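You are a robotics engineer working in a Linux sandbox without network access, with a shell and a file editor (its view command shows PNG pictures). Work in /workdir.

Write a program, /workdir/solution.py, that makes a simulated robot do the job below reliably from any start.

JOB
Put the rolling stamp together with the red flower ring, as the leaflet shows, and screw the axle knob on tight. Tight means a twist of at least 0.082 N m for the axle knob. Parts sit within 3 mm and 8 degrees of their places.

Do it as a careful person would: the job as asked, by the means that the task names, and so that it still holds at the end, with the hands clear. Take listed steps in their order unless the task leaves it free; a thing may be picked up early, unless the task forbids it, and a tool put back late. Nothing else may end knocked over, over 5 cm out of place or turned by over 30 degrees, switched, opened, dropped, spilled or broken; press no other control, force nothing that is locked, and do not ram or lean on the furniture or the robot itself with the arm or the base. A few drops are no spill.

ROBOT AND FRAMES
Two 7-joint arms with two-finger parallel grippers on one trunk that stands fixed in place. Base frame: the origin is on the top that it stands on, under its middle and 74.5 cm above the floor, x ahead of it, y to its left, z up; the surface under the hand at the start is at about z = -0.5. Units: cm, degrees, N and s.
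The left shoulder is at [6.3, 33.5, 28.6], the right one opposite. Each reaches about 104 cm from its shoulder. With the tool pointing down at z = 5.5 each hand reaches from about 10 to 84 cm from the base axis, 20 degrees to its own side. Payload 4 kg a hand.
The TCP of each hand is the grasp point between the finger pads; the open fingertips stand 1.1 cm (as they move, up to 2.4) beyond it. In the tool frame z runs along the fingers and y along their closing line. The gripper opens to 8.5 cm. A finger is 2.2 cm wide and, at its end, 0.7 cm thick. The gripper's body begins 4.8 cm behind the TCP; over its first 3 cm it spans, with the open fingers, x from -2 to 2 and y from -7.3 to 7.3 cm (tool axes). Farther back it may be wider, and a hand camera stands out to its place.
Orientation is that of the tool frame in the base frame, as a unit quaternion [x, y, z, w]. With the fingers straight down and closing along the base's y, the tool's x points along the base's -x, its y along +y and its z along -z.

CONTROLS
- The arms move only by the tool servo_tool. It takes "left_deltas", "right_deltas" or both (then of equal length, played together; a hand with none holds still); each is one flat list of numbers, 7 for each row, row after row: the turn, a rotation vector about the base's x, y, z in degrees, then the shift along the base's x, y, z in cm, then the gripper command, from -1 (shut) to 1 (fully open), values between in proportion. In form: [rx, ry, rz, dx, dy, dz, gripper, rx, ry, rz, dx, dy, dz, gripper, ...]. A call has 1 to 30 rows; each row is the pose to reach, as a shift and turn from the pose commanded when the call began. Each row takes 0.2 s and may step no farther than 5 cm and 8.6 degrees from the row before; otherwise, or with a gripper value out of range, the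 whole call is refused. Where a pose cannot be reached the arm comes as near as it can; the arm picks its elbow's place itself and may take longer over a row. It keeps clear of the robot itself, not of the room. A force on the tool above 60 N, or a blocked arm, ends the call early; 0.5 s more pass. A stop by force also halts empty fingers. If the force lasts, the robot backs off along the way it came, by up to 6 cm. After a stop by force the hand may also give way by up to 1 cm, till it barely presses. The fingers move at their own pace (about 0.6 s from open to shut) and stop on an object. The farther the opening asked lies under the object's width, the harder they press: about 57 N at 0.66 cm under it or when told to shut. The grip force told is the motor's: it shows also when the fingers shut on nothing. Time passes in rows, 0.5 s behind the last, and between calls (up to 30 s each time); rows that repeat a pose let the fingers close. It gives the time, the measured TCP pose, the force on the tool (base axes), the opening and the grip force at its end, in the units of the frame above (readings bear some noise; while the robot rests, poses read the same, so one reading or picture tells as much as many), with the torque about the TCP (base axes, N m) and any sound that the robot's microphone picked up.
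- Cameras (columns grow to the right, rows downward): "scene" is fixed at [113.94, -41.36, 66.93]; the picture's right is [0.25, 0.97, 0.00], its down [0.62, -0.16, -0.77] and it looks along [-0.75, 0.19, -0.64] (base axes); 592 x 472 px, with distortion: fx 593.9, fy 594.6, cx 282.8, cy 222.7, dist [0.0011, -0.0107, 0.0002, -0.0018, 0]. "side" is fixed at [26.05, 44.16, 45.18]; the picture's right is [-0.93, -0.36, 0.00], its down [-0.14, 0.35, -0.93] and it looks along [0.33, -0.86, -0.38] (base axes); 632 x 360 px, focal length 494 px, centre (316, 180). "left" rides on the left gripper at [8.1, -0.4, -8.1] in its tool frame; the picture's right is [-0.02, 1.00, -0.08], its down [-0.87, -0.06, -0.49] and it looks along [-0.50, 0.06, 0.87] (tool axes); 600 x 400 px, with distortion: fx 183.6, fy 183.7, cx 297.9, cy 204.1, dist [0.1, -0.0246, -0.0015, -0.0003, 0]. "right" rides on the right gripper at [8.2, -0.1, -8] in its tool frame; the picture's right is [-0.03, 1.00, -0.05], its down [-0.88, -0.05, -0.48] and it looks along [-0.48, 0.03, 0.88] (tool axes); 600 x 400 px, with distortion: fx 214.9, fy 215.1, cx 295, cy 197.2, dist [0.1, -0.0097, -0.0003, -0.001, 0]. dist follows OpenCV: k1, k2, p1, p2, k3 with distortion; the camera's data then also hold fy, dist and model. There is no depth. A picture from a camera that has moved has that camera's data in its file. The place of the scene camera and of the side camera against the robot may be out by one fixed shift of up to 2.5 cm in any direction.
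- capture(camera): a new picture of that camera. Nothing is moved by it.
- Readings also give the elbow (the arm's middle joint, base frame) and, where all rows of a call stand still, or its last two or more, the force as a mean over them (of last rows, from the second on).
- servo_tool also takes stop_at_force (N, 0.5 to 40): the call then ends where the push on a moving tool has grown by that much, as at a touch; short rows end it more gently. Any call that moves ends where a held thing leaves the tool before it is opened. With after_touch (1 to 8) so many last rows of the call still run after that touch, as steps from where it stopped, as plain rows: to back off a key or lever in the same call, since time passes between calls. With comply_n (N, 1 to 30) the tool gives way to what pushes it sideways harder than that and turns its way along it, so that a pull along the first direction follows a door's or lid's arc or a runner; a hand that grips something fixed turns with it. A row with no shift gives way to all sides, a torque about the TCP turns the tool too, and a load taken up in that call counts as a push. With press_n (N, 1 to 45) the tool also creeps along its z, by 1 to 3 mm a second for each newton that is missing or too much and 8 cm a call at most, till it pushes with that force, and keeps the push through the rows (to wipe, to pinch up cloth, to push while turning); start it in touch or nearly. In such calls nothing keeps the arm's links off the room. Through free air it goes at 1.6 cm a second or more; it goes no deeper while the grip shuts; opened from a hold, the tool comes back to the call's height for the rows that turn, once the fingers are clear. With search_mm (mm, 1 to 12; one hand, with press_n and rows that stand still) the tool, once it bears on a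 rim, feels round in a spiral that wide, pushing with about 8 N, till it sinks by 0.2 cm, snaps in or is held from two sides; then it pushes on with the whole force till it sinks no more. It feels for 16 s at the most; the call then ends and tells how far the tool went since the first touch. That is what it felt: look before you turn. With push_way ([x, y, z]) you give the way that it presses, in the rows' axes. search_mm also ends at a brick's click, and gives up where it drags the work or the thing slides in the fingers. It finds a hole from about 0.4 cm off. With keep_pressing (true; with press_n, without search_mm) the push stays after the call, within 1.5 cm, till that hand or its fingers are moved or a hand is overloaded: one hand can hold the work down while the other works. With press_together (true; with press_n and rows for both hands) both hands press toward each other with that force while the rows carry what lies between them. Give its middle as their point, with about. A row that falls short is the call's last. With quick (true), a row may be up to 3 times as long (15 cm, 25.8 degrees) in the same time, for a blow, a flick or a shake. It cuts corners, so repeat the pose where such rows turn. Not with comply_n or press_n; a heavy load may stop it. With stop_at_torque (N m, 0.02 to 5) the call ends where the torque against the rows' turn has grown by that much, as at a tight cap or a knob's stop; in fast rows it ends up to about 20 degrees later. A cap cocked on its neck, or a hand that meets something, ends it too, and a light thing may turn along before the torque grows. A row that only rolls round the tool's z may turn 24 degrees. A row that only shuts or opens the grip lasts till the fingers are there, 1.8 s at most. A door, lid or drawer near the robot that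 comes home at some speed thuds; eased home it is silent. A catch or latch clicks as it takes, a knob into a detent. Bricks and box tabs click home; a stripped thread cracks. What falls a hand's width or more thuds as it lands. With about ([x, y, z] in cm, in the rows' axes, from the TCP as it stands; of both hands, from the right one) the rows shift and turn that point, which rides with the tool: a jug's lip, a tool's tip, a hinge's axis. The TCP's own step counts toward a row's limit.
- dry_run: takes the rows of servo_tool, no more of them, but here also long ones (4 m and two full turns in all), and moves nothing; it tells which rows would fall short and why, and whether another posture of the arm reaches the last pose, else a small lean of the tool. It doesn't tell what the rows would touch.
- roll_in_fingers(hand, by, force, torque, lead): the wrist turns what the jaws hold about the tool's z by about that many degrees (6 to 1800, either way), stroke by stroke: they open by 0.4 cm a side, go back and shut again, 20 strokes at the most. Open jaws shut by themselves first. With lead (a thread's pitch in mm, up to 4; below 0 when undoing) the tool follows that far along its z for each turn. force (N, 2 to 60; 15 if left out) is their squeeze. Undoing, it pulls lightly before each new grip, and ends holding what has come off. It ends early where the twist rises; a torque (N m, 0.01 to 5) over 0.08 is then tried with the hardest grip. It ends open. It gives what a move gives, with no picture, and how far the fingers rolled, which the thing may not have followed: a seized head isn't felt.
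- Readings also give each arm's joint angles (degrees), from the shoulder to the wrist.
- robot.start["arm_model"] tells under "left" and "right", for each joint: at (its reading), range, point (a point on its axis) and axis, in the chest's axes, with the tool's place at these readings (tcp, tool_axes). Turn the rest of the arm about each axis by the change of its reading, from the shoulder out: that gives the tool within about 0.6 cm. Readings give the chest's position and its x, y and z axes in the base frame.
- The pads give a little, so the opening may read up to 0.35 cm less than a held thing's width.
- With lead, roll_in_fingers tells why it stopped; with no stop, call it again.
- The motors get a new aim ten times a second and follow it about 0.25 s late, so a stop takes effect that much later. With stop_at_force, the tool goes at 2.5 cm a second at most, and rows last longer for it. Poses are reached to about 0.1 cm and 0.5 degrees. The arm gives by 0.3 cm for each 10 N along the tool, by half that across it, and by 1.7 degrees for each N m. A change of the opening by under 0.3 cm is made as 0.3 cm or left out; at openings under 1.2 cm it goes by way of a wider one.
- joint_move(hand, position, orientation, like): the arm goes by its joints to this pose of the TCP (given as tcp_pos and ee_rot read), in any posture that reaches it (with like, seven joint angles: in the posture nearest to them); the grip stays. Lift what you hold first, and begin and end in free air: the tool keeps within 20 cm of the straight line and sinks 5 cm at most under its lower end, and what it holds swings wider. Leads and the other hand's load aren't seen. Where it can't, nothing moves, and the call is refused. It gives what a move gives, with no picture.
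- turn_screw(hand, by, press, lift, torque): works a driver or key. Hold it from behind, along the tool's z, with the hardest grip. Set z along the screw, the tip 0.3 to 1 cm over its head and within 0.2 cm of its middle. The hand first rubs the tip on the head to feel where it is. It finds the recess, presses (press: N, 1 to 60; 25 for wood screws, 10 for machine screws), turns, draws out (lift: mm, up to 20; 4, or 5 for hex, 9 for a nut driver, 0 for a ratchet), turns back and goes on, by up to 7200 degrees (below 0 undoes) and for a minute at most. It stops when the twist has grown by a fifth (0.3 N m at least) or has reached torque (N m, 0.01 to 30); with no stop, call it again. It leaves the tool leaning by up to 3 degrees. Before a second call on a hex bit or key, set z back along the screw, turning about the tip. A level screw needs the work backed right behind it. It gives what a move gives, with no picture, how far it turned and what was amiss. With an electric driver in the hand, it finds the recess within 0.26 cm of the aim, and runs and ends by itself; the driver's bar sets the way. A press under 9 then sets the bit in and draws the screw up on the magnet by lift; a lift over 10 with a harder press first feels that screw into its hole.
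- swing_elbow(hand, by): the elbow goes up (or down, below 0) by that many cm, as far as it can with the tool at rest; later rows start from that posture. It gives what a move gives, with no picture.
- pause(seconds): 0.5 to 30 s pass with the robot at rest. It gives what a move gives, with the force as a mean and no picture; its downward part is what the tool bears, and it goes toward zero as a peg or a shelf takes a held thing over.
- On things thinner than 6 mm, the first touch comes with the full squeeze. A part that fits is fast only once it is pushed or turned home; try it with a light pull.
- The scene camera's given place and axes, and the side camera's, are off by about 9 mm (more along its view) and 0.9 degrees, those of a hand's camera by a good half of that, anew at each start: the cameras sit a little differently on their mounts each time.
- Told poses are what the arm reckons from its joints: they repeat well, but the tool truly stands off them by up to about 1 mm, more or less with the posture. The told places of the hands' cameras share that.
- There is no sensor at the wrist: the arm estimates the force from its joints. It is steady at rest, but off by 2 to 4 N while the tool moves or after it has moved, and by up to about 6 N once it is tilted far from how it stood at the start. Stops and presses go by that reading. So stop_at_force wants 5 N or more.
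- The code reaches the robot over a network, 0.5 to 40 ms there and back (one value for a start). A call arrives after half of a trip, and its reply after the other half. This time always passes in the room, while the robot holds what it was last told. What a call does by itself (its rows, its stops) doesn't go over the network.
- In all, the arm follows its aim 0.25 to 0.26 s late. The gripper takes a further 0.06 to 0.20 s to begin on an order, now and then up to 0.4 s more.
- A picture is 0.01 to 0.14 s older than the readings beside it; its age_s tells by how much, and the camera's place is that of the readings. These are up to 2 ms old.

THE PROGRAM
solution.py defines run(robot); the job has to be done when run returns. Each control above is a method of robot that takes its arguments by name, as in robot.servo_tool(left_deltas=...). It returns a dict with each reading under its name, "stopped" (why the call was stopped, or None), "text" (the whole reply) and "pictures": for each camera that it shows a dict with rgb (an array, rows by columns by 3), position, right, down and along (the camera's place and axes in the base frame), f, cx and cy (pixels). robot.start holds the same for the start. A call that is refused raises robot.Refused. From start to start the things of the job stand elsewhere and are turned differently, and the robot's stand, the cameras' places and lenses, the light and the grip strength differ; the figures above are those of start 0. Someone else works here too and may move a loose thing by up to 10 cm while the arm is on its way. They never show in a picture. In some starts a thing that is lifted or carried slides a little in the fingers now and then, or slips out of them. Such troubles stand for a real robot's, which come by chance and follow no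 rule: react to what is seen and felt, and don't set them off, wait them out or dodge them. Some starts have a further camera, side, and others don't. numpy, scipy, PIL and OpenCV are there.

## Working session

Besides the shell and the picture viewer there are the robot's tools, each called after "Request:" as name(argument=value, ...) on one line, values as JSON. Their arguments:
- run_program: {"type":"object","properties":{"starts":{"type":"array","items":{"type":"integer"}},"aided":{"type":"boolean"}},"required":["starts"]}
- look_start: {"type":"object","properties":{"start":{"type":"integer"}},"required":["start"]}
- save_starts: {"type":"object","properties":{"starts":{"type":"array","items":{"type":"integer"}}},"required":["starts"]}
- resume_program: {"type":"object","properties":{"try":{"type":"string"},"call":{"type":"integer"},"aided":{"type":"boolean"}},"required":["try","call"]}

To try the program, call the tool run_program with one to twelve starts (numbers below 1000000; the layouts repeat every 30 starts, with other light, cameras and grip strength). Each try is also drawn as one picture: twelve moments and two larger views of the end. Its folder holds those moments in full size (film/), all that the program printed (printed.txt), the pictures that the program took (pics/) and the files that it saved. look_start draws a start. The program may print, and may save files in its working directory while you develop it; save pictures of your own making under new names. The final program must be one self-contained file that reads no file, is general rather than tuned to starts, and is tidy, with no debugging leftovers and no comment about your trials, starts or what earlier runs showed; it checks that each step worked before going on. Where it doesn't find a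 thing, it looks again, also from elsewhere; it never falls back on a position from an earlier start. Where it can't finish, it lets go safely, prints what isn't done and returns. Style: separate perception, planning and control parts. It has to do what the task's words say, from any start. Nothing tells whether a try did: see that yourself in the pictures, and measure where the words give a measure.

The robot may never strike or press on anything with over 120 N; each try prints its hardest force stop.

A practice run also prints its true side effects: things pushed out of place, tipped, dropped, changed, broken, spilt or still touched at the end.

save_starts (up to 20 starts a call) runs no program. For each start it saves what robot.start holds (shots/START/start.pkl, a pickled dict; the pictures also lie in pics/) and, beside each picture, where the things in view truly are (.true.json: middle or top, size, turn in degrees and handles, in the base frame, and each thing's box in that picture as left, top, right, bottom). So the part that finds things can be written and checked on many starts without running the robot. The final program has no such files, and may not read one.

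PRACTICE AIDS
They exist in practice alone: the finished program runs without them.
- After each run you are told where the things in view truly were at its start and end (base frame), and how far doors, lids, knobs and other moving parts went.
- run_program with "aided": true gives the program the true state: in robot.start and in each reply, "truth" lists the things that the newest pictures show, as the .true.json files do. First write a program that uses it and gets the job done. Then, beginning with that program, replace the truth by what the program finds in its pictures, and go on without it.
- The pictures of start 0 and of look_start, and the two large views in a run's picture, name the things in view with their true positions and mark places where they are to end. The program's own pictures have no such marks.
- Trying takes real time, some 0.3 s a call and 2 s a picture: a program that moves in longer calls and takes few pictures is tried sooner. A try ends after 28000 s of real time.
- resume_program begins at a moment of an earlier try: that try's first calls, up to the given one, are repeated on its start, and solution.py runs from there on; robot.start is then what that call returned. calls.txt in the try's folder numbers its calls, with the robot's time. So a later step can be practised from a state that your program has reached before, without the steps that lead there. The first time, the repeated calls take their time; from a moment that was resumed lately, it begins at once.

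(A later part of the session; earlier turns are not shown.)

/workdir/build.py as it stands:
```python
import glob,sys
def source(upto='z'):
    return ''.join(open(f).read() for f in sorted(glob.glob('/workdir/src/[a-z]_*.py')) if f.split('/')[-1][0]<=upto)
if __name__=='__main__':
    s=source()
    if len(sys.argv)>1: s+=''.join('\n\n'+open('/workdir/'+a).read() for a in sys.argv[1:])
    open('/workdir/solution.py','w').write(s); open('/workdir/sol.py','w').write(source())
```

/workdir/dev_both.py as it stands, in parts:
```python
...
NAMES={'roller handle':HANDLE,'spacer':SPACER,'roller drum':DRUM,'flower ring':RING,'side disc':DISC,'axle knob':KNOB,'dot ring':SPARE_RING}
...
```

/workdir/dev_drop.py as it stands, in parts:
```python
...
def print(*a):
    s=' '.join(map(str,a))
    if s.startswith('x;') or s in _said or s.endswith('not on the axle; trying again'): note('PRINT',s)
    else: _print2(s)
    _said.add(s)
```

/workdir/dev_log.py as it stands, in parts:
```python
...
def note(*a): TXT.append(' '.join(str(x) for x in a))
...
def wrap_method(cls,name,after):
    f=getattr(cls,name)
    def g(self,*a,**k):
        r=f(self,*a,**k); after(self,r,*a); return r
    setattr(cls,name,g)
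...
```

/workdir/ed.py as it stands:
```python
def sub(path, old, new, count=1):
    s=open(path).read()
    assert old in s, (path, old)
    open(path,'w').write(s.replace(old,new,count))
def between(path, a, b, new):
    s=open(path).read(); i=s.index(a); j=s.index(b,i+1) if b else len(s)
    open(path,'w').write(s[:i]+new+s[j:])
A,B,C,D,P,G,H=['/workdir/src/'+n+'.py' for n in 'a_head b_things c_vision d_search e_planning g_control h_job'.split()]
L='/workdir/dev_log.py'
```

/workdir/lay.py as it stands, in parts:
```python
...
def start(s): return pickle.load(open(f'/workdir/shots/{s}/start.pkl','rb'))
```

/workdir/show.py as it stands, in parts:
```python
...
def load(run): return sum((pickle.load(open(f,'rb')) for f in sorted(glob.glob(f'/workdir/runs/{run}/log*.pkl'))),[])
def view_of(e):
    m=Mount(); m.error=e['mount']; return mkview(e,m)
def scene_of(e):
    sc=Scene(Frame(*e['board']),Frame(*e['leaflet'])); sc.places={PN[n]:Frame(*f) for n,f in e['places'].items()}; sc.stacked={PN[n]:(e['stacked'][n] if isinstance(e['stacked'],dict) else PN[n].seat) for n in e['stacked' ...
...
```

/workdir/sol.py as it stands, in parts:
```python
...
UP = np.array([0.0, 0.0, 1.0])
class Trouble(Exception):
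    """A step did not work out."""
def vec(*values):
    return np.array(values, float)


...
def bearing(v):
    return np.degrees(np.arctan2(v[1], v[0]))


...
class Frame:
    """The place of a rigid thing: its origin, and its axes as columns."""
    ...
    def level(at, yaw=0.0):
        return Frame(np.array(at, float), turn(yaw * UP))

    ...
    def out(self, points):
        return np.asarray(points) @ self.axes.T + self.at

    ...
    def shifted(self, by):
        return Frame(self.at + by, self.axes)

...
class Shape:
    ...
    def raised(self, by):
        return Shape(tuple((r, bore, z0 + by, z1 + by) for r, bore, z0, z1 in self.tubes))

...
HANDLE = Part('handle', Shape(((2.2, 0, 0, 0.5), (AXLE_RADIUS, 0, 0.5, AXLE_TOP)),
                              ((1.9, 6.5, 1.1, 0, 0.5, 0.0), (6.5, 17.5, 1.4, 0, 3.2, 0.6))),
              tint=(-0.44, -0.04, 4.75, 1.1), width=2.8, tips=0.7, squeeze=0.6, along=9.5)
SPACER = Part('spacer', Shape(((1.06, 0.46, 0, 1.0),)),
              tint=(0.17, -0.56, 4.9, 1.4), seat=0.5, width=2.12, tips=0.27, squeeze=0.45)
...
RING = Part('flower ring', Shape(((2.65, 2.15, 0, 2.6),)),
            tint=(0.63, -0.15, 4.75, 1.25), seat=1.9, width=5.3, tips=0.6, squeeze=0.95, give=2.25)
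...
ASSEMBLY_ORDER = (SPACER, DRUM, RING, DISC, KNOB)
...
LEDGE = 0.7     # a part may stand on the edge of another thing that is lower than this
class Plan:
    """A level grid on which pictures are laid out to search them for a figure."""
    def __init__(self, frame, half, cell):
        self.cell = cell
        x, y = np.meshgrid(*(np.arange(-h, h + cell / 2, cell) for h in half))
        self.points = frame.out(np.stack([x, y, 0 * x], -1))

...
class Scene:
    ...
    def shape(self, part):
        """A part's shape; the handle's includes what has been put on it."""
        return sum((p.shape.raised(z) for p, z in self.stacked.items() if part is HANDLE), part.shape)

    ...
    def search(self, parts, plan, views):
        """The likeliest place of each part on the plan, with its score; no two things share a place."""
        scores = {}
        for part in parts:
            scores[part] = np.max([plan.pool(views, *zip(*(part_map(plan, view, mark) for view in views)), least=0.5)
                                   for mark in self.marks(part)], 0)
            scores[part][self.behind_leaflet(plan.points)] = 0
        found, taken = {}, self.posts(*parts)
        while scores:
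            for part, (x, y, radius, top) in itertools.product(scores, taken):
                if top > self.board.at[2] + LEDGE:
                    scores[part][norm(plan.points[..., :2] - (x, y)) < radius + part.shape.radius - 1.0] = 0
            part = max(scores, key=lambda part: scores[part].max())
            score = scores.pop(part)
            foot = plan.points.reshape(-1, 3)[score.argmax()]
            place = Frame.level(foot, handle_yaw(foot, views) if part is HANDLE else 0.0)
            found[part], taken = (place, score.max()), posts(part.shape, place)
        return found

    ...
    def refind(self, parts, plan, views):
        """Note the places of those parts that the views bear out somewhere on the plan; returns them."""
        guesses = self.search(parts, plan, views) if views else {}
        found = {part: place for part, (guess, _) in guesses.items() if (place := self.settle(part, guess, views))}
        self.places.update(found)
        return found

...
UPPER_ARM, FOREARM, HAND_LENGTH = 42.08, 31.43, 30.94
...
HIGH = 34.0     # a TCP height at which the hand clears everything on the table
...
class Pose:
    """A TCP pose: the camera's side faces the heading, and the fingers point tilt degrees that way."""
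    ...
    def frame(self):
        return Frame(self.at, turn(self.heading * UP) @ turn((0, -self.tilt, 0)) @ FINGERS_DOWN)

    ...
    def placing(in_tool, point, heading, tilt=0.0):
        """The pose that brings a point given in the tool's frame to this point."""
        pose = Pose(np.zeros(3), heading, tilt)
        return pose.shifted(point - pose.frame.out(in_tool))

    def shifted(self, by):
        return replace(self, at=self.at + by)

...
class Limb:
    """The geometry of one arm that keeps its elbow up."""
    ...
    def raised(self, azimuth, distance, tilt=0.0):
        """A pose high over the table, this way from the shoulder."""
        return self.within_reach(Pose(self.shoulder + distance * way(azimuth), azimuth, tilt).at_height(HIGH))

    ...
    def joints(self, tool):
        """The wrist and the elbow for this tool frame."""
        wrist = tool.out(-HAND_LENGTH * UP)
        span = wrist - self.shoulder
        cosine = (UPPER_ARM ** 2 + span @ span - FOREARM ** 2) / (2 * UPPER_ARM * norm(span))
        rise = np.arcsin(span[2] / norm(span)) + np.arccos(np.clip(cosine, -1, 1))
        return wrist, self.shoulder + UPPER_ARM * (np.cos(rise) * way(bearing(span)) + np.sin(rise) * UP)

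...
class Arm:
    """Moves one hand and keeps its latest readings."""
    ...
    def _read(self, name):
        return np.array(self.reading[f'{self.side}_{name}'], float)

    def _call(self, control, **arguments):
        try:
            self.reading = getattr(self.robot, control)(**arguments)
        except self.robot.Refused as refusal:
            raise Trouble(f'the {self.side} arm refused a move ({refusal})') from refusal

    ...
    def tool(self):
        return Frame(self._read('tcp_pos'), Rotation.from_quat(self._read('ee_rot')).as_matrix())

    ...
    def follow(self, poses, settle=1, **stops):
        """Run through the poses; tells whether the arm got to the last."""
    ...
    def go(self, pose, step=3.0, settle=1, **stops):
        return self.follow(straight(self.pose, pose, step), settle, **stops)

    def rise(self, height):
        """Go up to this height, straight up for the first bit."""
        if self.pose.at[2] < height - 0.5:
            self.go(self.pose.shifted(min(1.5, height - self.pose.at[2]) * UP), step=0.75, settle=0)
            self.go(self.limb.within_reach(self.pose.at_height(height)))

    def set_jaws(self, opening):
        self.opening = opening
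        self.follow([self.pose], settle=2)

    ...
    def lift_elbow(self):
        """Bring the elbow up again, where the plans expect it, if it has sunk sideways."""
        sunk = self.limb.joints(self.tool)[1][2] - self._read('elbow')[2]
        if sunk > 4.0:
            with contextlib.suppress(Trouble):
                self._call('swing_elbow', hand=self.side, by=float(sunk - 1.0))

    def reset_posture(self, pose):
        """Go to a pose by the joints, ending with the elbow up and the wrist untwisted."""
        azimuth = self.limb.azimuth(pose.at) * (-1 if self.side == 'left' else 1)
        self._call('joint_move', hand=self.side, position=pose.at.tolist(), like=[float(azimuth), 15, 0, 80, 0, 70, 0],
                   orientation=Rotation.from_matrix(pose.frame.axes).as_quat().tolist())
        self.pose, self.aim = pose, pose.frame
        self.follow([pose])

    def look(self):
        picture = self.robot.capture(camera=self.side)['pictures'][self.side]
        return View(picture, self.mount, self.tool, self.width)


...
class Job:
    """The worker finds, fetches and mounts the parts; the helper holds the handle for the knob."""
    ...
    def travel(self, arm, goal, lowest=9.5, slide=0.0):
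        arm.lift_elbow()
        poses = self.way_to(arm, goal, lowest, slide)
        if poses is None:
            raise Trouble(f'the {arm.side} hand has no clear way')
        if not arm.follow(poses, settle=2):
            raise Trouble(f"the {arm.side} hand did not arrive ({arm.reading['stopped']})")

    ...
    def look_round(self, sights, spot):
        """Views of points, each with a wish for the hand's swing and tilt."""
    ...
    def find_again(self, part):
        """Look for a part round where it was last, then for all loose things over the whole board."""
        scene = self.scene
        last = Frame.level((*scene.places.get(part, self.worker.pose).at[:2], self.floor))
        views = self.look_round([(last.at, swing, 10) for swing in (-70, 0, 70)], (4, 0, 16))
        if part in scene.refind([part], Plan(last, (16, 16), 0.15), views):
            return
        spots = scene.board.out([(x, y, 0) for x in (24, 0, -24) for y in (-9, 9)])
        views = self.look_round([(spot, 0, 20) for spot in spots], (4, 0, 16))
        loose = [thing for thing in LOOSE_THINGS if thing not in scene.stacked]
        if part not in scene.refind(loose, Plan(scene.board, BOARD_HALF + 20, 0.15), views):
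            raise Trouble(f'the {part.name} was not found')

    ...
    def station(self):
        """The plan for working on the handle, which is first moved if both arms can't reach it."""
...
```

View /workdir/v/a.png

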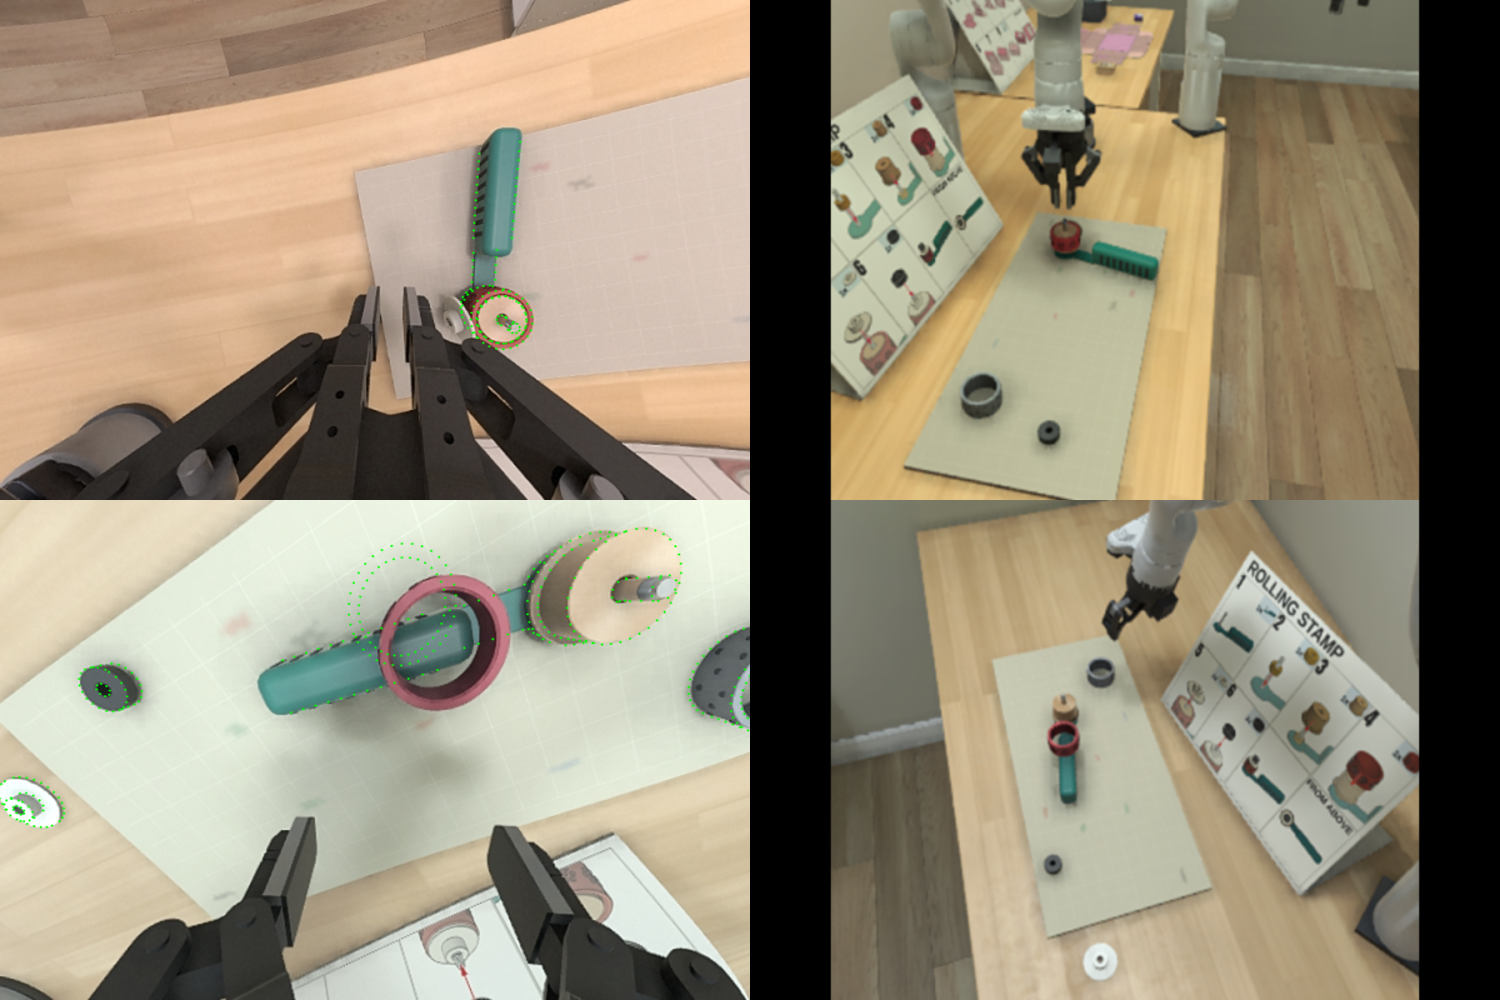

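```bash
cd /workdir && export OMP_NUM_THREADS=1; cat > t43.py <<'E'
from show import *
for d in sorted(glob.glob('runs/03[0-9]_*')+glob.glob('runs/04*')):
    if not glob.glob(d+'/log00.pkl'): continue
    W=[]
    for e in load(d[5:])[2:]:
        h=e['h']; J=np.array(e['r'][h+'_joint angles']); tool=Frame(np.array(e['r'][h+'_tcp_pos']),Rotation.from_quat(e['r'][h+'_ee_rot']).as_matrix())
        az=bearing(tool.out(-HAND_LENGTH*UP)-vec(6.3,33.5 if h=='left' else -33.5,0))*(-1 if h=='left' else 1)
        W.append((J[0]-az,*J,e['n']))
    W=np.array(W)
    if abs(W[:,0]).max()>50: print(d[5:],W[abs(W[:,0]).argmax()].round(),(abs(W[:,0])>50).sum(),'last',W[-1,0].round())
    if d.endswith('041_start100'): print(W[:,0].round().astype(int).tolist(),W[:,2].round().astype(int).tolist())
E
python t43.py; python - <<'E'
import pickle,glob
s=pickle.load(open(glob.glob('/workdir/shots/*/start.pkl')[0],'rb')); print(s['arm_model']['right']['range'])
E
```

```text
030_start6 [ -51. -123.   54.  -83.  132.   38.   41.   55.   15.] 1 last 27.0
030_start74 [ -51. -112.   51.  -81.  133.   34.   39.   60.   15.] 1 last 18.0
030_start79 [-51. -71.  40. -72. 137.  26.  22.  51.  15.] 1 last -11.0
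031_start79 [-51. -71.  41. -72. 137.  27.  22.  51.  15.] 1 last 9.0
031_start83 [ -51. -106.   53.  -81.  131.   36.   40.   57.   15.] 1 last 18.0
031_start85 [-53. -85.  43. -77. 140.  33.  23.  46.  15.] 1 last 7.0
031_start88 [-51. -88.  42. -74. 137.  32.  22.  45.  15.] 1 last 15.0
031_start93 [ 52.  28.  18.  66. 129. -23.  46.  -4. 147.] 2 last 15.0
033_start102 [-52. -75.  51. -80. 132.  34.  39.  60.  15.] 1 last 18.0
033_start79 [-51. -71.  41. -72. 137.  27.  21.  50.  15.] 1 last 38.0
033_start92 [ 53.  41.   8.  61. 134. -11.  42. -12. 180.] 2 last 3.0
035_start104 [ -50. -110.   51.  -80.  132.   34.   38.   60.   15.] 1 last 23.0
035_start110 [ 57. 134.  26.  78. 138. -10.  42. -97. 122.] 2 last 1.0
036_start115 [-52. -82.  40. -74. 139.  26.  21.  53.  15.] 1 last 12.0
036_start126 [ -51. -123.   53.  -81.  132.   36.   40.   57.   15.] 1 last 13.0
039_start139 [ 63.  94.  12.  76. 135. -17.  43. -47.  82.] 11 last 41.0
039_start143 [ -52. -106.   42.  -77.  140.   32.   23.   47.   15.] 1 last 28.0
039_start6 [ -51. -124.   52.  -82.  133.   35.   40.   58.   15.] 1 last 6.0
040_start145 [-52. -84.  42. -76. 139.  30.  23.  49.  15.] 1 last 10.0
040_start148 [-51. -89.  42. -74. 137.  29.  22.  48.  15.] 1 last 21.0
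040_start152 [ 58.  46.   9.  68. 135. -13.  42.  -8. 160.] 6 last 27.0
040_start154 [-50. -79.  49. -77. 130.  30.  37.  64.  15.] 1 last 10.0
041_start100 [149. 175. -18. 150. 131.  15.  34.  27. 242.] 59 last 137.0
[-19, -40, -28, 44, 1, 13, 4, -10, -4, -2, 1, 1, 1, 8, 8, 20, 17, -12, 4, 2, 1, 23, 19, 22, 8, 6, 6, 23, 23, 41, 33, 4, 23, 18, 13, 8, 7, 6, 29, 24, 28, 3, 2, 2, 9, 28, 11, -11, 11, 7, 47, 55, 113, 130, 141, 126, 101, 117, 129, 142, 141, 119, 132, 109, 124, 149, 141, 141, 128, 139, 125, 129, 144, 145, 121, 128, 132, 109, 124, 137, 119, 133, 108, 124, 136, 119, 132, 108, 124, 136, 119, 132, 109, 126, 137, 119, 132, 109, 124, 137, 119, 132, 109, 124, 137, 119, 132, 108, 124, 137] [15, 40, 31, 25, 61, 38, 61, 42, 20, 34, 40, 54, 55, 13, 13, 14, 3, 14, 14, 30, 33, 14, 24, 13, 39, 53, 56, 14, 14, 24, 5, 17, 14, 27, 32, 24, 38, 41, 14, 24, 14, 18, 33, 37, 13, 19, 5, 18, 10, 27, 10, 0, -24, -15, -36, -10, -34, -53, -14, -34, -43, -43, -27, -37, -55, -18, -39, -47, -20, -31, -24, -22, -33, -38, -29, -21, -27, -37, -53, -16, -42, -27, -37, -53, -16, -41, -27, -37, -54, -16, -40, -27, -37, -64, -16, -39, -27, -37, -54, -16, -41, -27, -37, -54, -16, -39, -27, -37, -53, -16]
041_start102 [-52. -75.  52. -81. 132.  34.  39.  60.  15.] 1 last 45.0
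041_start104 [ 55.  44.  27.  76. 128. -24.  46. -63. 190.] 3 last 10.0
041_start107 [-52. -78.  20. -62. 138.  12.  18.  37. 202.] 3 last -3.0
041_start108 [-70. -71.   6. -71. 139.  -2.  32.  48. 126.] 13 last 14.0
041_start109 [ -59. -101.   37.  -84.  138.   25.   46.   86.  222.] 4 last 1.0
041_start113 [ 51.  65.  35.  76. 120. -32.  52. -53. 222.] 1 last 21.0
[[-175.0, 175.0], [-126.0, 126.0], [-175.0, 175.0], [2.0, 145.0], [-175.0, 175.0], [-117.0, 117.0], [-175.0, 175.0]]
```

```bash
cd /workdir && export OMP_NUM_THREADS=1 && python - <<'E'
from ed import *
between(G,"    def reset_posture(self, pose):","    def look(self):",'''    def unwind(self):
        """Undo, high in the air, the half turn that the shoulder takes if the upper arm passes the upright."""
        if abs(self._read('joint angles')[0] - self._usual_joints(self.pose)[0]) > 90:
            self.rise(HIGH)
            self.reset_posture(self.limb.raised(self.limb.azimuth(self.pose.at), 40))

    def _usual_joints(self, pose):
        azimuth = self.limb.azimuth(self.limb.joints(pose.frame)[0])
        return [float(-azimuth if self.side == 'left' else azimuth), 15, 0, 80, 0, 70, 0]

    def reset_posture(self, pose):
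        """Go to a pose by the joints, ending with the elbow up and the wrist untwisted."""
        self._call('joint_move', hand=self.side, position=pose.at.tolist(), like=self._usual_joints(pose),
                   orientation=Rotation.from_matrix(pose.frame.axes).as_quat().tolist())
        self.pose, self.aim = pose, pose.frame
        self.follow([pose])

''')
sub(H,"""        arm.lift_elbow()
        poses = self.way_to""","""        arm.unwind()
        arm.lift_elbow()
        poses = self.way_to""")
sub(D,"if top > self.board.at[2] + LEDGE:","if top > plan.height + LEDGE:")
sub(D,"        self.cell = cell\n","        self.cell, self.height = cell, frame.at[2]\n")
sub(H,'''        """Look for a part round where it was last, then for all loose things over the whole board."""''',
'''        """Look for a part round where it was last, also on top of things, then for all loose things everywhere."""''')
sub(H,"""        views = self.look_round([(last.at, swing, 10) for swing in (-70, 0, 70)], (4, 0, 16))
        if part in scene.refind([part], Plan(last, (16, 16), 0.15), views):
            return
""","""        views = self.look_round([(last.at, -70, 0), (last.at, 0, 30), (last.at, 70, 0)], (4, 0, 16))
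        if any(scene.refind([part], Plan(last.shifted(height * UP), (16, 16), 0.15), views) for height in (0, 3)):
            return
""")
E
awk 'length>120' src/*.py; python build.py; cat > t44.py <<'E'
from show import *
# replay each first local search of find_again
for d in sorted(glob.glob('runs/%s_*'%sys.argv[2]))[int(sys.argv[1])::2]:
    L=load(d[5:]); done=set()
    for i,e in enumerate(L):
        if 'find_again' in e['stack'] and 'find_again' not in L[i-1]['stack'] and 'mount' in e['stack']:
            sc=scene_of(e); part=ASSEMBLY_ORDER[len(sc.stacked)]
            if part in done: continue
            done.add(part); E=[x for x in L[i:i+3] if 'find_again' in x['stack']]; V=[view_of(x) for x in E]
            T={}
            for x in E: T.update(x['truth'])
            n=[k for k,p in NAMES.items() if p is part][0]
            if n not in T: print(d[5:],n,'unseen'); continue
            c=vec(*T[n]['centre']); last=Frame.level((*L[i-1]['r'][e['h']+'_tcp_pos'][:2],sc.board.at[2])); out=[]
            for h in (0,3):
                sc=scene_of(e); r=sc.refind([part],Plan(last.shifted(h*UP),(16,16),0.15),V)
                out.append(r and ((r[part].out(part.shape.height/2*UP)-c).round(1).tolist(),round(r[part].tilt)))
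            print(d[9:],n,T[n]['tilt'],'%.1f'%(T[n]['foot_top_z'][0]-sc.board.at[2]),'d %.0f'%abs(c-last.at)[:2].max(),*out,flush=True)
E
(python t44.py 0 041 > o0.txt & python t44.py 1 041 > o1.txt; wait); cat o0.txt o1.txt
```

```text
start100 spacer 180 0.0 d 2 ([0.1, -0.1, -0.0], 3) ([0.1, -0.2, 1.8], 5)
start100 roller drum 7 0.0 d 3 ([-0.1, -0.0, -0.2], 3) {}
start100 flower ring 158 -1.0 d 8 ([0.1, -0.0, -0.3], 4) ([1.6, 0.8, 2.1], 7)
start100 side disc 77 -1.0 d 4 {} {}
start102 spacer 0 -0.0 d 4 ([-0.0, 0.1, -0.0], 0) ([-7.2, -15.5, 3.0], 9)
start102 flower ring 0 -0.0 d 1 ([0.0, 0.0, 0.1], 0) ([0.3, -0.2, 2.4], 0)
start102 side disc 0 -0.0 d 4 ([-0.2, -0.1, -0.4], 0) {}
start102 axle knob 0 3.6 d 5 ([-0.6, -0.9, -2.8], 13) ([-0.1, -0.1, -0.3], 5)
start104 spacer 0 0.0 d 18 {} ([-2.1, 0.7, 2.6], 0)
start104 roller drum 0 0.0 d 15 ([0.0, -0.1, -0.1], 0) {}
start104 flower ring 0 0.0 d 16 ([0.3, 0.0, -0.3], 0) ([-1.7, -1.0, 2.4], 0)
start104 side disc 0 0.0 d 15 ([0.2, -0.3, -0.5], 0) {}
start108 spacer 0 -0.0 d 7 ([-0.2, 0.1, 0.4], 0) ([-0.8, 0.8, 2.4], 3)
start108 roller drum 16 -0.1 d 2 ([-0.4, -0.3, -0.8], 6) {}
start108 flower ring 0 -0.0 d 3 ([-0.2, -0.1, -0.3], 0) ([1.7, 0.4, 2.5], 6)
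start108 side disc 0 -0.0 d 6 ([-0.4, -0.1, -0.6], 0) ([1.7, 0.2, 2.5], 0)
start108 axle knob 0 -0.0 d 1 ([-0.1, -0.0, -0.2], 0) ([1.1, -0.1, 2.8], 0)
start112 roller drum 0 0.0 d 1 ([0.0, 0.1, 0.0], 0) {}
start112 flower ring 0 3.6 d 10 {} ([0.1, -0.1, 0.1], 1)
start114 spacer 180 0.0 d 2 ([-0.1, -0.0, -0.0], 0) ([0.0, 0.2, 1.6], 0)
start114 roller drum 0 0.0 d 1 ([-0.0, -0.0, -0.1], 0) {}
start114 flower ring 0 0.0 d 19 {} ([0.9, -2.2, 2.4], 0)
start114 axle knob 0 0.0 d 12 ([-0.4, 0.2, -0.4], 0) {}
start101 spacer 22 -0.0 d 5 ([-0.0, -0.0, -0.4], 10) ([-0.2, -0.7, 2.3], 0)
start101 roller drum 0 0.1 d 4 ([0.0, -0.0, -0.1], 0) {}
start101 flower ring 0 0.1 d 9 ([-0.1, 0.1, -0.2], 0) ([1.2, -1.0, 2.5], 5)
start101 side disc 0 0.1 d 17 ([-0.6, 0.0, -0.8], 0) {}
start101 axle knob 0 0.1 d 15 ([0.0, -0.2, -0.3], 0) ([-0.5, 2.4, 2.4], 0)
start103 spacer 0 0.0 d 20 {} {}
start103 roller drum 0 0.0 d 15 ([-0.2, -0.2, -0.3], 0) {}
start107 roller drum 180 -0.0 d 3 {} ([-0.3, -0.0, 1.8], 4)
start109 spacer 0 0.1 d 23 {} {}
start109 roller drum 180 0.1 d 2 {} {}
start113 spacer 0 0.0 d 15 ([0.1, 0.1, -0.1], 0) ([-0.8, -1.1, 1.8], 0)
start113 roller drum 180 0.0 d 2 {} {}
start153 spacer 0 0.0 d 15 ([0.1, -0.0, -0.2], 0) ([-1.8, 1.6, 2.8], 0)
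start153 roller drum 0 0.0 d 16 ([-0.0, -0.1, 0.2], 0) ([-1.0, -0.3, 2.9], 0)
start153 flower ring 0 0.0 d 0 ([0.0, -0.0, 0.1], 0) ([0.3, -0.2, 2.3], 0)
start153 side disc 69 -0.5 d 8 {} {}
```

```bash
cd /workdir && export OMP_NUM_THREADS=1 && cat > dev_top.py <<'E'
DROPPED=set(); _thread=Job.thread_on
def _wind(self):
    w=self.worker; p=w.limb.raised(w.limb.azimuth(w.pose.at),36); self.travel(w,p); a=w._usual_joints(p)[0]; s=-np.sign(a+1e-3)
    w._call('joint_move',hand=w.side,position=p.at.tolist(),like=[float(a+s*150),-15,float(s*150),80,0,70,0],orientation=Rotation.from_matrix(p.frame.axes).as_quat().tolist()); note('WOUND',w._read('joint angles'))
def _th(self,station):
    w,part=self.worker,self.part
    if part in DROPPED:
        if part in (SPACER,RING) and (part,1) not in DROPPED: DROPPED.add((part,1)); _wind(self)
        return _thread(self,station)
    DROPPED.add(part); rng=np.random.default_rng(int(abs(w.tool.at.sum())*1000))
    p=Pose.placing(self.held.at,self.scene.places[HANDLE].out((rng.uniform(8,16),rng.uniform(-.9,.9),4.3)),station.heading)
    self.travel(w,p); w.set_jaws(part.width+0.8); w._call('pause',seconds=3); r=w.robot.r.capture(camera=w.side); w.robot.n+=1
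    t=[t for t in r['truth'] if NAMES.get(t['name']) is part]
    print('DROP',part.name,t and '%d %.1f'%(t[0]['tilt'],t[0]['foot_top_z'][0]-self.floor))
    raise Trouble('x')
Job.thread_on=_th
def _rp(self,r,pose): note('RESET',self._read('joint angles'))
wrap_method(Arm,'reset_posture',_rp)
Job.tighten_knob=lambda self: print('END')
_print2=print; _said=set()
def print(*a):
    s=' '.join(map(str,a))
    if s.startswith('x;') or s in _said or s.endswith('not on the axle; trying again'): note('PRINT',s)
    else: _print2(s)
    _said.add(s)
E
python build.py dev_log.py dev_top.py; python -c "import solution"
```

```text
(no output)
```

Request:
run_program(starts=[153,100,101,102,104,112], aided=true)

```text
start 153: the program ran to its end; ended at 613 s after 392 calls; force stops 0; side effects: none; picture: runs/042_start153/film.png
truly, at the start (base frame, cm): roller handle middle [40.8, 49.2, 3.2], turned -108.0 degrees; spacer middle [52.5, 39.4, 0.4], turned 163.0 degrees; roller drum middle [53.2, 59.1, 1.4], turned 58.0 degrees; flower ring middle [16.4, 38.3, 1.2], turned -14.0 degrees; side disc middle [28.0, 31.7, 0.5], turned 61.0 degrees; axle knob middle [19.2, 45.8, 0.5], turned 59.0 degrees; project board middle [42.4, 47.7, -0.5], turned -151.0 degrees; dot ring middle [60.7, 49.7, 1.2], turned -151.0 degrees; rolling stamp leaflet middle [63.0, 23.2, 12.4], turned -147.0 degrees
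truly, at the end (base frame, cm): roller handle middle [40.8, 49.1, 3.2], turned -108.0 degrees; spacer middle [43.2, 56.4, 0.9], turned 163.0 degrees; roller drum middle [43.2, 56.4, 2.9], turned 46.0 degrees; flower ring middle [43.2, 56.4, 3.1], turned -8.0 degrees; side disc middle [43.1, 56.4, 5.1], turned 79.0 degrees; axle knob middle [43.2, 56.4, 7.2], turned 35.0 degrees; project board middle [42.4, 47.7, -0.5], turned -151.0 degrees; dot ring middle [60.7, 49.7, 1.2], turned -151.0 degrees; rolling stamp leaflet middle [63.0, 23.2, 12.4], turned -147.0 degrees
DROP spacer 0 3.7
the left arm refused a move (it found no way there; nothing moved); trying again
DROP drum 0 3.7
the handle was not found; trying again
DROP flower ring 0 3.7
DROP side disc 0 3.7
DROP axle knob 0 3.7
END
calls 390 pics 100 clock 612.6 real 617

start 100: the program ran to its end; ended at 271 s after 152 calls; force stops 0; side effects: none; picture: runs/042_start100/film.png
truly, at the start (base frame, cm): roller handle middle [46.0, -15.2, 3.3], turned 22.0 degrees; spacer middle [65.6, -30.6, 0.5], turned 28.0 degrees; roller drum middle [65.1, -20.9, 1.5], turned -79.0 degrees; flower ring middle [45.2, -34.1, 1.3], turned -94.0 degrees; side disc middle [30.6, -22.3, 0.6], turned 168.0 degrees; axle knob middle [71.2, -37.7, 0.6], turned 122.0 degrees; rolling stamp leaflet middle [32.3, -48.9, 12.6], turned 133.0 degrees; dot ring middle [62.1, -43.5, 1.3], turned 140.0 degrees; project board middle [53.5, -27.2, -0.4], turned 140.0 degrees
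truly, at the end (base frame, cm): roller handle middle [44.4, -15.3, 3.3], turned 37.0 degrees; spacer middle [47.5, -13.4, 4.1], turned -5.0 degrees; roller drum middle [65.1, -20.9, 1.5], turned -79.0 degrees; flower ring middle [45.2, -34.1, 1.3], turned -94.0 degrees; side disc middle [52.8, -22.0, 0.6], turned -141.0 degrees; axle knob middle [71.2, -37.7, 0.6], turned 122.0 degrees; rolling stamp leaflet middle [32.3, -48.9, 12.6], turned 133.0 degrees; dot ring middle [62.1, -43.5, 1.3], turned 140.0 degrees; project board middle [53.5, -27.2, -0.4], turned 140.0 degrees
DROP spacer 0 3.6
the right arm refused a move (it found no way there; nothing moved); trying again
the spacer has slid in the fingers; trying again
the spacer has slid in the fingers. Not done: putting on the spacer, putting on the drum, putting on the flower ring, putting on the side disc, putting on the axle knob, screwing the axle knob tight.
calls 151 pics 42 clock 270.9 real 329

start 101: the program ran to its end; ended at 592 s after 379 calls; force stops 0; side effects: none; picture: runs/042_start101/film.png
truly, at the start (base frame, cm): roller handle middle [60.6, -5.8, 3.8], turned -132.0 degrees; spacer middle [85.8, -18.7, 1.0], turned 36.0 degrees; roller drum middle [67.1, -22.1, 2.0], turned 153.0 degrees; flower ring middle [48.5, 2.5, 1.8], turned 110.0 degrees; side disc middle [43.6, -3.9, 1.1], turned -137.0 degrees; axle knob middle [82.8, -16.2, 1.1], turned -141.0 degrees; rolling stamp leaflet middle [41.8, -40.7, 13.0], turned 150.0 degrees; dot ring middle [75.1, -34.7, 1.8], turned 142.0 degrees; project board middle [66.0, -18.7, 0.1], turned 142.0 degrees
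truly, at the end (base frame, cm): roller handle middle [57.7, -4.5, 3.8], turned 169.0 degrees; spacer middle [65.3, -6.0, 1.5], turned 113.0 degrees; roller drum middle [65.2, -6.0, 3.5], turned -173.0 degrees; flower ring middle [65.3, -6.0, 3.7], turned 157.0 degrees; side disc middle [65.2, -6.0, 5.7], turned -133.0 degrees; axle knob middle [65.2, -6.0, 7.8], turned -105.0 degrees; rolling stamp leaflet middle [41.8, -40.7, 13.0], turned 150.0 degrees
DROP spacer 0 3.7
the right arm refused a move (it found no way there; nothing moved); trying again
the right hand did not arrive (stopped in row 6 (right hand): the held thing left the tool; the commanded pose is now the measured one); trying again
DROP flower ring 0 3.7
DROP side disc 0 3.7
DROP axle knob 0 3.7
END
calls 377 pics 93 clock 591.8 real 596

start 102: the program ran to its end; ended at 303 s after 174 calls; force stops 0; side effects: none; picture: runs/042_start102/film.png
truly, at the start (base frame, cm): roller handle middle [44.2, 20.8, 3.9], turned -114.0 degrees; spacer middle [53.3, 25.0, 1.1], turned 77.0 degrees; roller drum middle [64.9, 29.6, 2.1], turned -15.0 degrees; flower ring middle [17.0, 21.9, 1.9], turned 84.0 degrees; side disc middle [35.0, 9.3, 1.2], turned 93.0 degrees; axle knob middle [26.7, 29.5, 1.2], turned -75.0 degrees; rolling stamp leaflet middle [36.4, -12.8, 13.1], turned -169.0 degrees; project board middle [41.6, 18.3, 0.2], turned 178.0 degrees; dot ring middle [58.3, 10.7, 1.9], turned 178.0 degrees
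truly, at the end (base frame, cm): roller handle middle [44.2, 20.8, 3.9], turned -114.0 degrees; spacer middle [47.2, 27.8, 1.6], turned 119.0 degrees; roller drum middle [43.1, 17.7, 5.7], turned -3.0 degrees; flower ring middle [17.0, 21.9, 1.9], turned 84.0 degrees; side disc middle [35.0, 9.3, 1.2], turned 93.0 degrees; axle knob middle [26.7, 29.5, 1.2], turned -75.0 degrees; rolling stamp leaflet middle [36.4, -12.8, 13.1], turned -169.0 degrees; project board middle [41.6, 18.3, 0.2], turned 178.0 degrees
DROP spacer 0 3.6
the left arm refused a move (it found no way there; nothing moved); trying again
DROP drum 0 3.6
the handle is not where it was; trying again
the fingers did not get hold of the handle; trying again
the fingers did not get hold of the handle. Not done: putting on the drum, putting on the flower ring, putting on the side disc, putting on the axle knob, screwing the axle knob tight.
calls 173 pics 45 clock 302.9 real 332

start 104: the program ran to its end; ended at 568 s after 291 calls; force stops 0; side effects: none; picture: runs/042_start104/film.png
truly, at the start (base frame, cm): roller handle middle [36.9, 45.1, 3.4], turned -91.0 degrees; spacer middle [52.8, 45.3, 0.6], turned 149.0 degrees; roller drum middle [43.6, 31.0, 1.6], turned -137.0 degrees; flower ring middle [60.4, 62.0, 1.4], turned 113.0 degrees; side disc middle [27.7, 21.0, 0.7], turned 88.0 degrees; axle knob middle [21.8, 27.8, 0.7], turned -90.0 degrees; dot ring middle [61.2, 48.3, 1.4], turned -143.0 degrees; project board middle [43.4, 43.7, -0.3], turned -143.0 degrees; rolling stamp leaflet middle [54.9, 10.7, 12.7], turned -137.0 degrees
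truly, at the end (base frame, cm): roller handle middle [36.9, 45.1, 3.4], turned -91.0 degrees; spacer middle [37.0, 52.7, 1.1], turned -105.0 degrees; roller drum middle [36.6, 43.7, 5.2], turned -97.0 degrees; flower ring middle [60.4, 62.0, 1.4], turned 113.0 degrees; side disc middle [27.7, 21.0, 0.7], turned 88.0 degrees; axle knob middle [21.8, 27.8, 0.7], turned -90.0 degrees; project board middle [43.4, 43.7, -0.3], turned -143.0 degrees; rolling stamp leaflet middle [54.9, 10.7, 12.7], turned -137.0 degrees; dot ring middle [61.2, 48.3, 1.4], turned -143.0 degrees
the left hand did not arrive (stopped in row 5 (left hand): the held thing left the tool; the commanded pose is now the measured one); trying again
the left arm refused a move (it found no way there; nothing moved); trying again
the left hand did not arrive (stopped in row 10 (left hand): the held thing left the tool; the commanded pose is now the measured one); trying again
DROP drum 0 3.6
the handle was not found; trying again
the handle was not found. Not done: putting on the drum, putting on the flower ring, putting on the side disc, putting on the axle knob, screwing the axle knob tight.
calls 290 pics 114 clock 567.8 real 556

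start 112: the program ran to its end; ended at 643 s after 385 calls; force stops 0; side effects: none; picture: runs/042_start112/film.png
truly, at the start (base frame, cm): roller handle middle [64.4, -23.9, 3.1], turned 134.0 degrees; spacer middle [51.3, -4.3, 0.3], turned -63.0 degrees; roller drum middle [80.1, -27.3, 1.3], turned -179.0 degrees; flower ring middle [66.3, -15.0, 1.1], turned -3.0 degrees; side disc middle [38.3, -1.5, -0.3], turned 115.0 degrees; axle knob middle [52.7, -7.4, 0.4], turned 23.0 degrees; rolling stamp leaflet middle [35.5, -44.8, 12.3], turned 156.0 degrees; project board middle [61.1, -25.7, -0.6], turned 144.0 degrees; dot ring middle [70.9, -41.2, 1.1], turned 144.0 degrees
truly, at the end (base frame, cm): roller handle middle [62.7, -30.3, 3.1], turned 178.0 degrees; spacer middle [70.4, -30.6, 0.8], turned -151.0 degrees; roller drum middle [70.4, -30.6, 2.8], turned -113.0 degrees; flower ring middle [70.4, -30.6, 3.0], turned 71.0 degrees; side disc middle [70.4, -30.6, 5.0], turned 151.0 degrees; axle knob middle [70.4, -30.6, 7.0], turned 85.0 degrees; rolling stamp leaflet middle [35.5, -44.8, 12.3], turned 156.0 degrees; project board middle [61.1, -25.7, -0.6], turned 144.0 degrees
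DROP spacer 0 3.7
the spacer is out of reach; trying again
the right arm refused a move (it found no way there; nothing moved); trying again
DROP drum 0 3.7
DROP flower ring 0 3.7
DROP side disc 0 3.7
DROP axle knob 0 3.7
END
calls 383 pics 104 clock 642.7 real 594
```

```bash
cd /workdir && export OMP_NUM_THREADS=1 && grep -h "WOUND\|RESET" runs/042_*/trace.txt | sort | uniq -c | sort -rn | head -5; cat > dev_wind.py <<'E'
def run(robot):
    a=Arm.__new__(Arm); a.robot,a.side,a.reading=robot,'right',robot.start
    a.limb=Limb(vec(6.3,-33.5,28.6),a.tool.at); a.aim=a.tool; a.opening=2.5
    tilt=np.degrees(np.arcsin(a.tool.axes[2,0])); a.pose=Pose(a.tool.at,a.tool.yaw,tilt)
    def say(t): print(t,a._read('joint angles').round(),a.tool.at.round(),a._read('elbow').round())
    say('start'); a.rise(HIGH); say('risen')
    for d in (40,34,31):
        p=a.limb.raised(a.limb.azimuth(a.pose.at),d)
        print(a.go(p)); say('at %d'%d); a.lift_elbow(); say('lifted')
        try: a.reset_posture(p); say('RESET'); break
        except Trouble as t: print(t)
    for d in (31,28,34):
        p=a.limb.raised(a.limb.azimuth(a.pose.at),d); a.go(p); say('at %d'%d); J=a._read('joint angles')
        try: a._call('joint_move',hand='right',position=p.at.tolist(),like=(J+[-150,0,-150,0,0,0,0]).tolist(),orientation=Rotation.from_matrix(p.frame.axes).as_quat().tolist()); say('WOUND'); a.aim=a.tool; a.reset_posture(p); say('RESET')
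        except Trouble as t: print(t)
E
python build.py dev_wind.py; python - <<'E'
from show import *
L=load('042_start100')
for e in L[16:32]: print(e['n'],e['stack'][-3:],{n[:6]:f[0].round(1).tolist() for n,f in e['places'].items() if n in('spacer','side disc')})
E
```

```text
      1 RESET [51.9  8.7  4.9 96.3 -1.4 49.9  1.7]
      1 RESET [51.3  8.9  2.1 96.1 -0.9 50.   1. ]
      1 RESET [50.3  8.8  4.3 96.  -1.  50.3  1. ]
      1 RESET [34.9  8.8  5.8 96.1 -1.8 50.2  1.6]
      1 RESET [33.   8.8  6.9 96.3 -2.2 49.9  2.2]
55 ['find_again', 'look_round', 'look_from'] {'side d': [30.7, -22.4, -0.0]}
57 ['find_again', 'look_round', 'look_from'] {'side d': [30.7, -22.4, -0.0]}
60 ['find_again', 'look_round', 'look_from'] {'side d': [30.7, -22.4, -0.0]}
63 ['take', 'locate', 'look_from'] {'side d': [30.7, -22.4, -0.0], 'spacer': [30.6, -22.4, 0.2]}
65 ['take', 'locate', 'look_from'] {'side d': [30.7, -22.4, -0.0], 'spacer': [30.6, -22.4, 0.2]}
69 ['mount', 'take_upright', 'take'] {'side d': [30.7, -22.4, -0.0]}
77 ['take', 'locate', 'look_from'] {'side d': [30.7, -22.4, -0.0], 'spacer': [52.8, -22.1, -0.0]}
79 ['take', 'locate', 'look_from'] {'side d': [30.7, -22.4, -0.0], 'spacer': [52.8, -22.1, -0.0]}
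83 ['mount', 'take_upright', 'take'] {'side d': [30.7, -22.4, -0.0]}
85 ['thread_on', 'look_down_axle', 'look_from'] {'side d': [30.7, -22.4, -0.0]}
92 ['take', 'locate', 'look_from'] {'side d': [30.7, -22.4, -0.0], 'spacer': [52.8, -22.1, -0.0]}
94 ['take', 'locate', 'look_from'] {'side d': [30.7, -22.4, -0.0], 'spacer': [52.8, -22.1, -0.0]}
98 ['mount', 'take_upright', 'take'] {'side d': [30.7, -22.4, -0.0]}
100 ['thread_on', 'look_down_axle', 'look_from'] {'side d': [30.7, -22.4, -0.0]}
107 ['take', 'locate', 'look_from'] {'side d': [30.7, -22.4, -0.0], 'spacer': [52.9, -22.2, -0.0]}
109 ['take', 'locate', 'look_from'] {'side d': [30.7, -22.4, -0.0], 'spacer': [52.9, -22.2, -0.0]}
```

Request:
resume_program(try="041_start100", call=312, aided=true)

```text
start 100: the program ran to its end; ended at 563 s after 18 calls; force stops 0; side effects: none; picture: runs/043_start100/film.png
truly, at the start (base frame, cm): roller handle middle [46.0, -15.2, 3.3], turned 22.0 degrees; spacer middle [65.6, -30.6, 0.5], turned 28.0 degrees; roller drum middle [65.1, -20.9, 1.5], turned -79.0 degrees; flower ring middle [45.2, -34.1, 1.3], turned -94.0 degrees; side disc middle [30.6, -22.3, 0.6], turned 168.0 degrees; axle knob middle [71.2, -37.7, 0.6], turned 122.0 degrees; rolling stamp leaflet middle [32.3, -48.9, 12.6], turned 133.0 degrees; dot ring middle [62.1, -43.5, 1.3], turned 140.0 degrees; project board middle [53.5, -27.2, -0.4], turned 140.0 degrees
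truly, at the end (base frame, cm): roller handle middle [44.4, -15.3, 3.3], turned 37.0 degrees; spacer middle [38.3, -20.0, 1.0], turned -67.0 degrees; roller drum middle [38.3, -20.0, 3.0], turned -141.0 degrees; flower ring middle [38.3, -20.0, 3.2], turned 179.0 degrees; side disc middle [30.5, -22.1, 0.6], turned 168.0 degrees; axle knob middle [71.2, -37.7, 0.6], turned 122.0 degrees
start [ 175.  -29.   93.  141.   64.   56. -129.] [ 27. -13.  15.] [ 26. -33.  66.]
risen [159. -28.  70. 107.  46.  86. -97.] [31. -8. 34.] [ 24. -39.  66.]
True
at 40 [172. -43.  79.  88.  43.  99. -44.] [34. -5. 34.] [ 34. -36.  60.]
lifted [175. -20. 114.  88.  19.  84. -17.] [34. -5. 34.] [ 20. -33.  68.]
RESET [45. 12.  1. 87.  0. 81.  1.] [34. -5. 34.] [ 12. -27.  70.]
at 31 [ 44.  -0.   0. 101.   0.  79.   1.] [ 28. -11.  34.] [  6. -34.  71.]
WOUND [ -95.   -1. -135.  100.   -1.   79.    6.] [ 28. -11.  34.] [  5. -32.  71.]
RESET [ 14.   1. -31. 100.   0.  80.   1.] [ 28. -11.  34.] [  6. -34.  71.]
at 28 [ 13.  -1. -30. 101.  -0.  80.   2.] [ 27. -12.  34.] [  5. -34.  71.]
WOUND [-45.  -1. -86. 100.  -1.  79.   5.] [ 27. -12.  34.] [  4. -33.  71.]
RESET [ -2.  -1. -45. 101.  -0.  79.   3.] [ 27. -12.  34.] [  5. -34.  71.]
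at 34 [  3.   7. -47.  95.   6.  80.  -5.] [30. -9. 34.] [ 11. -33.  70.]
WOUND [-126.   -4. -165.   96.   -1.   80.    6.] [30. -9. 34.] [  6. -29.  70.]
RESET [ 26.   5. -20.  96.   2.  80.  -1.] [30. -9. 34.] [  9. -32.  70.]
```

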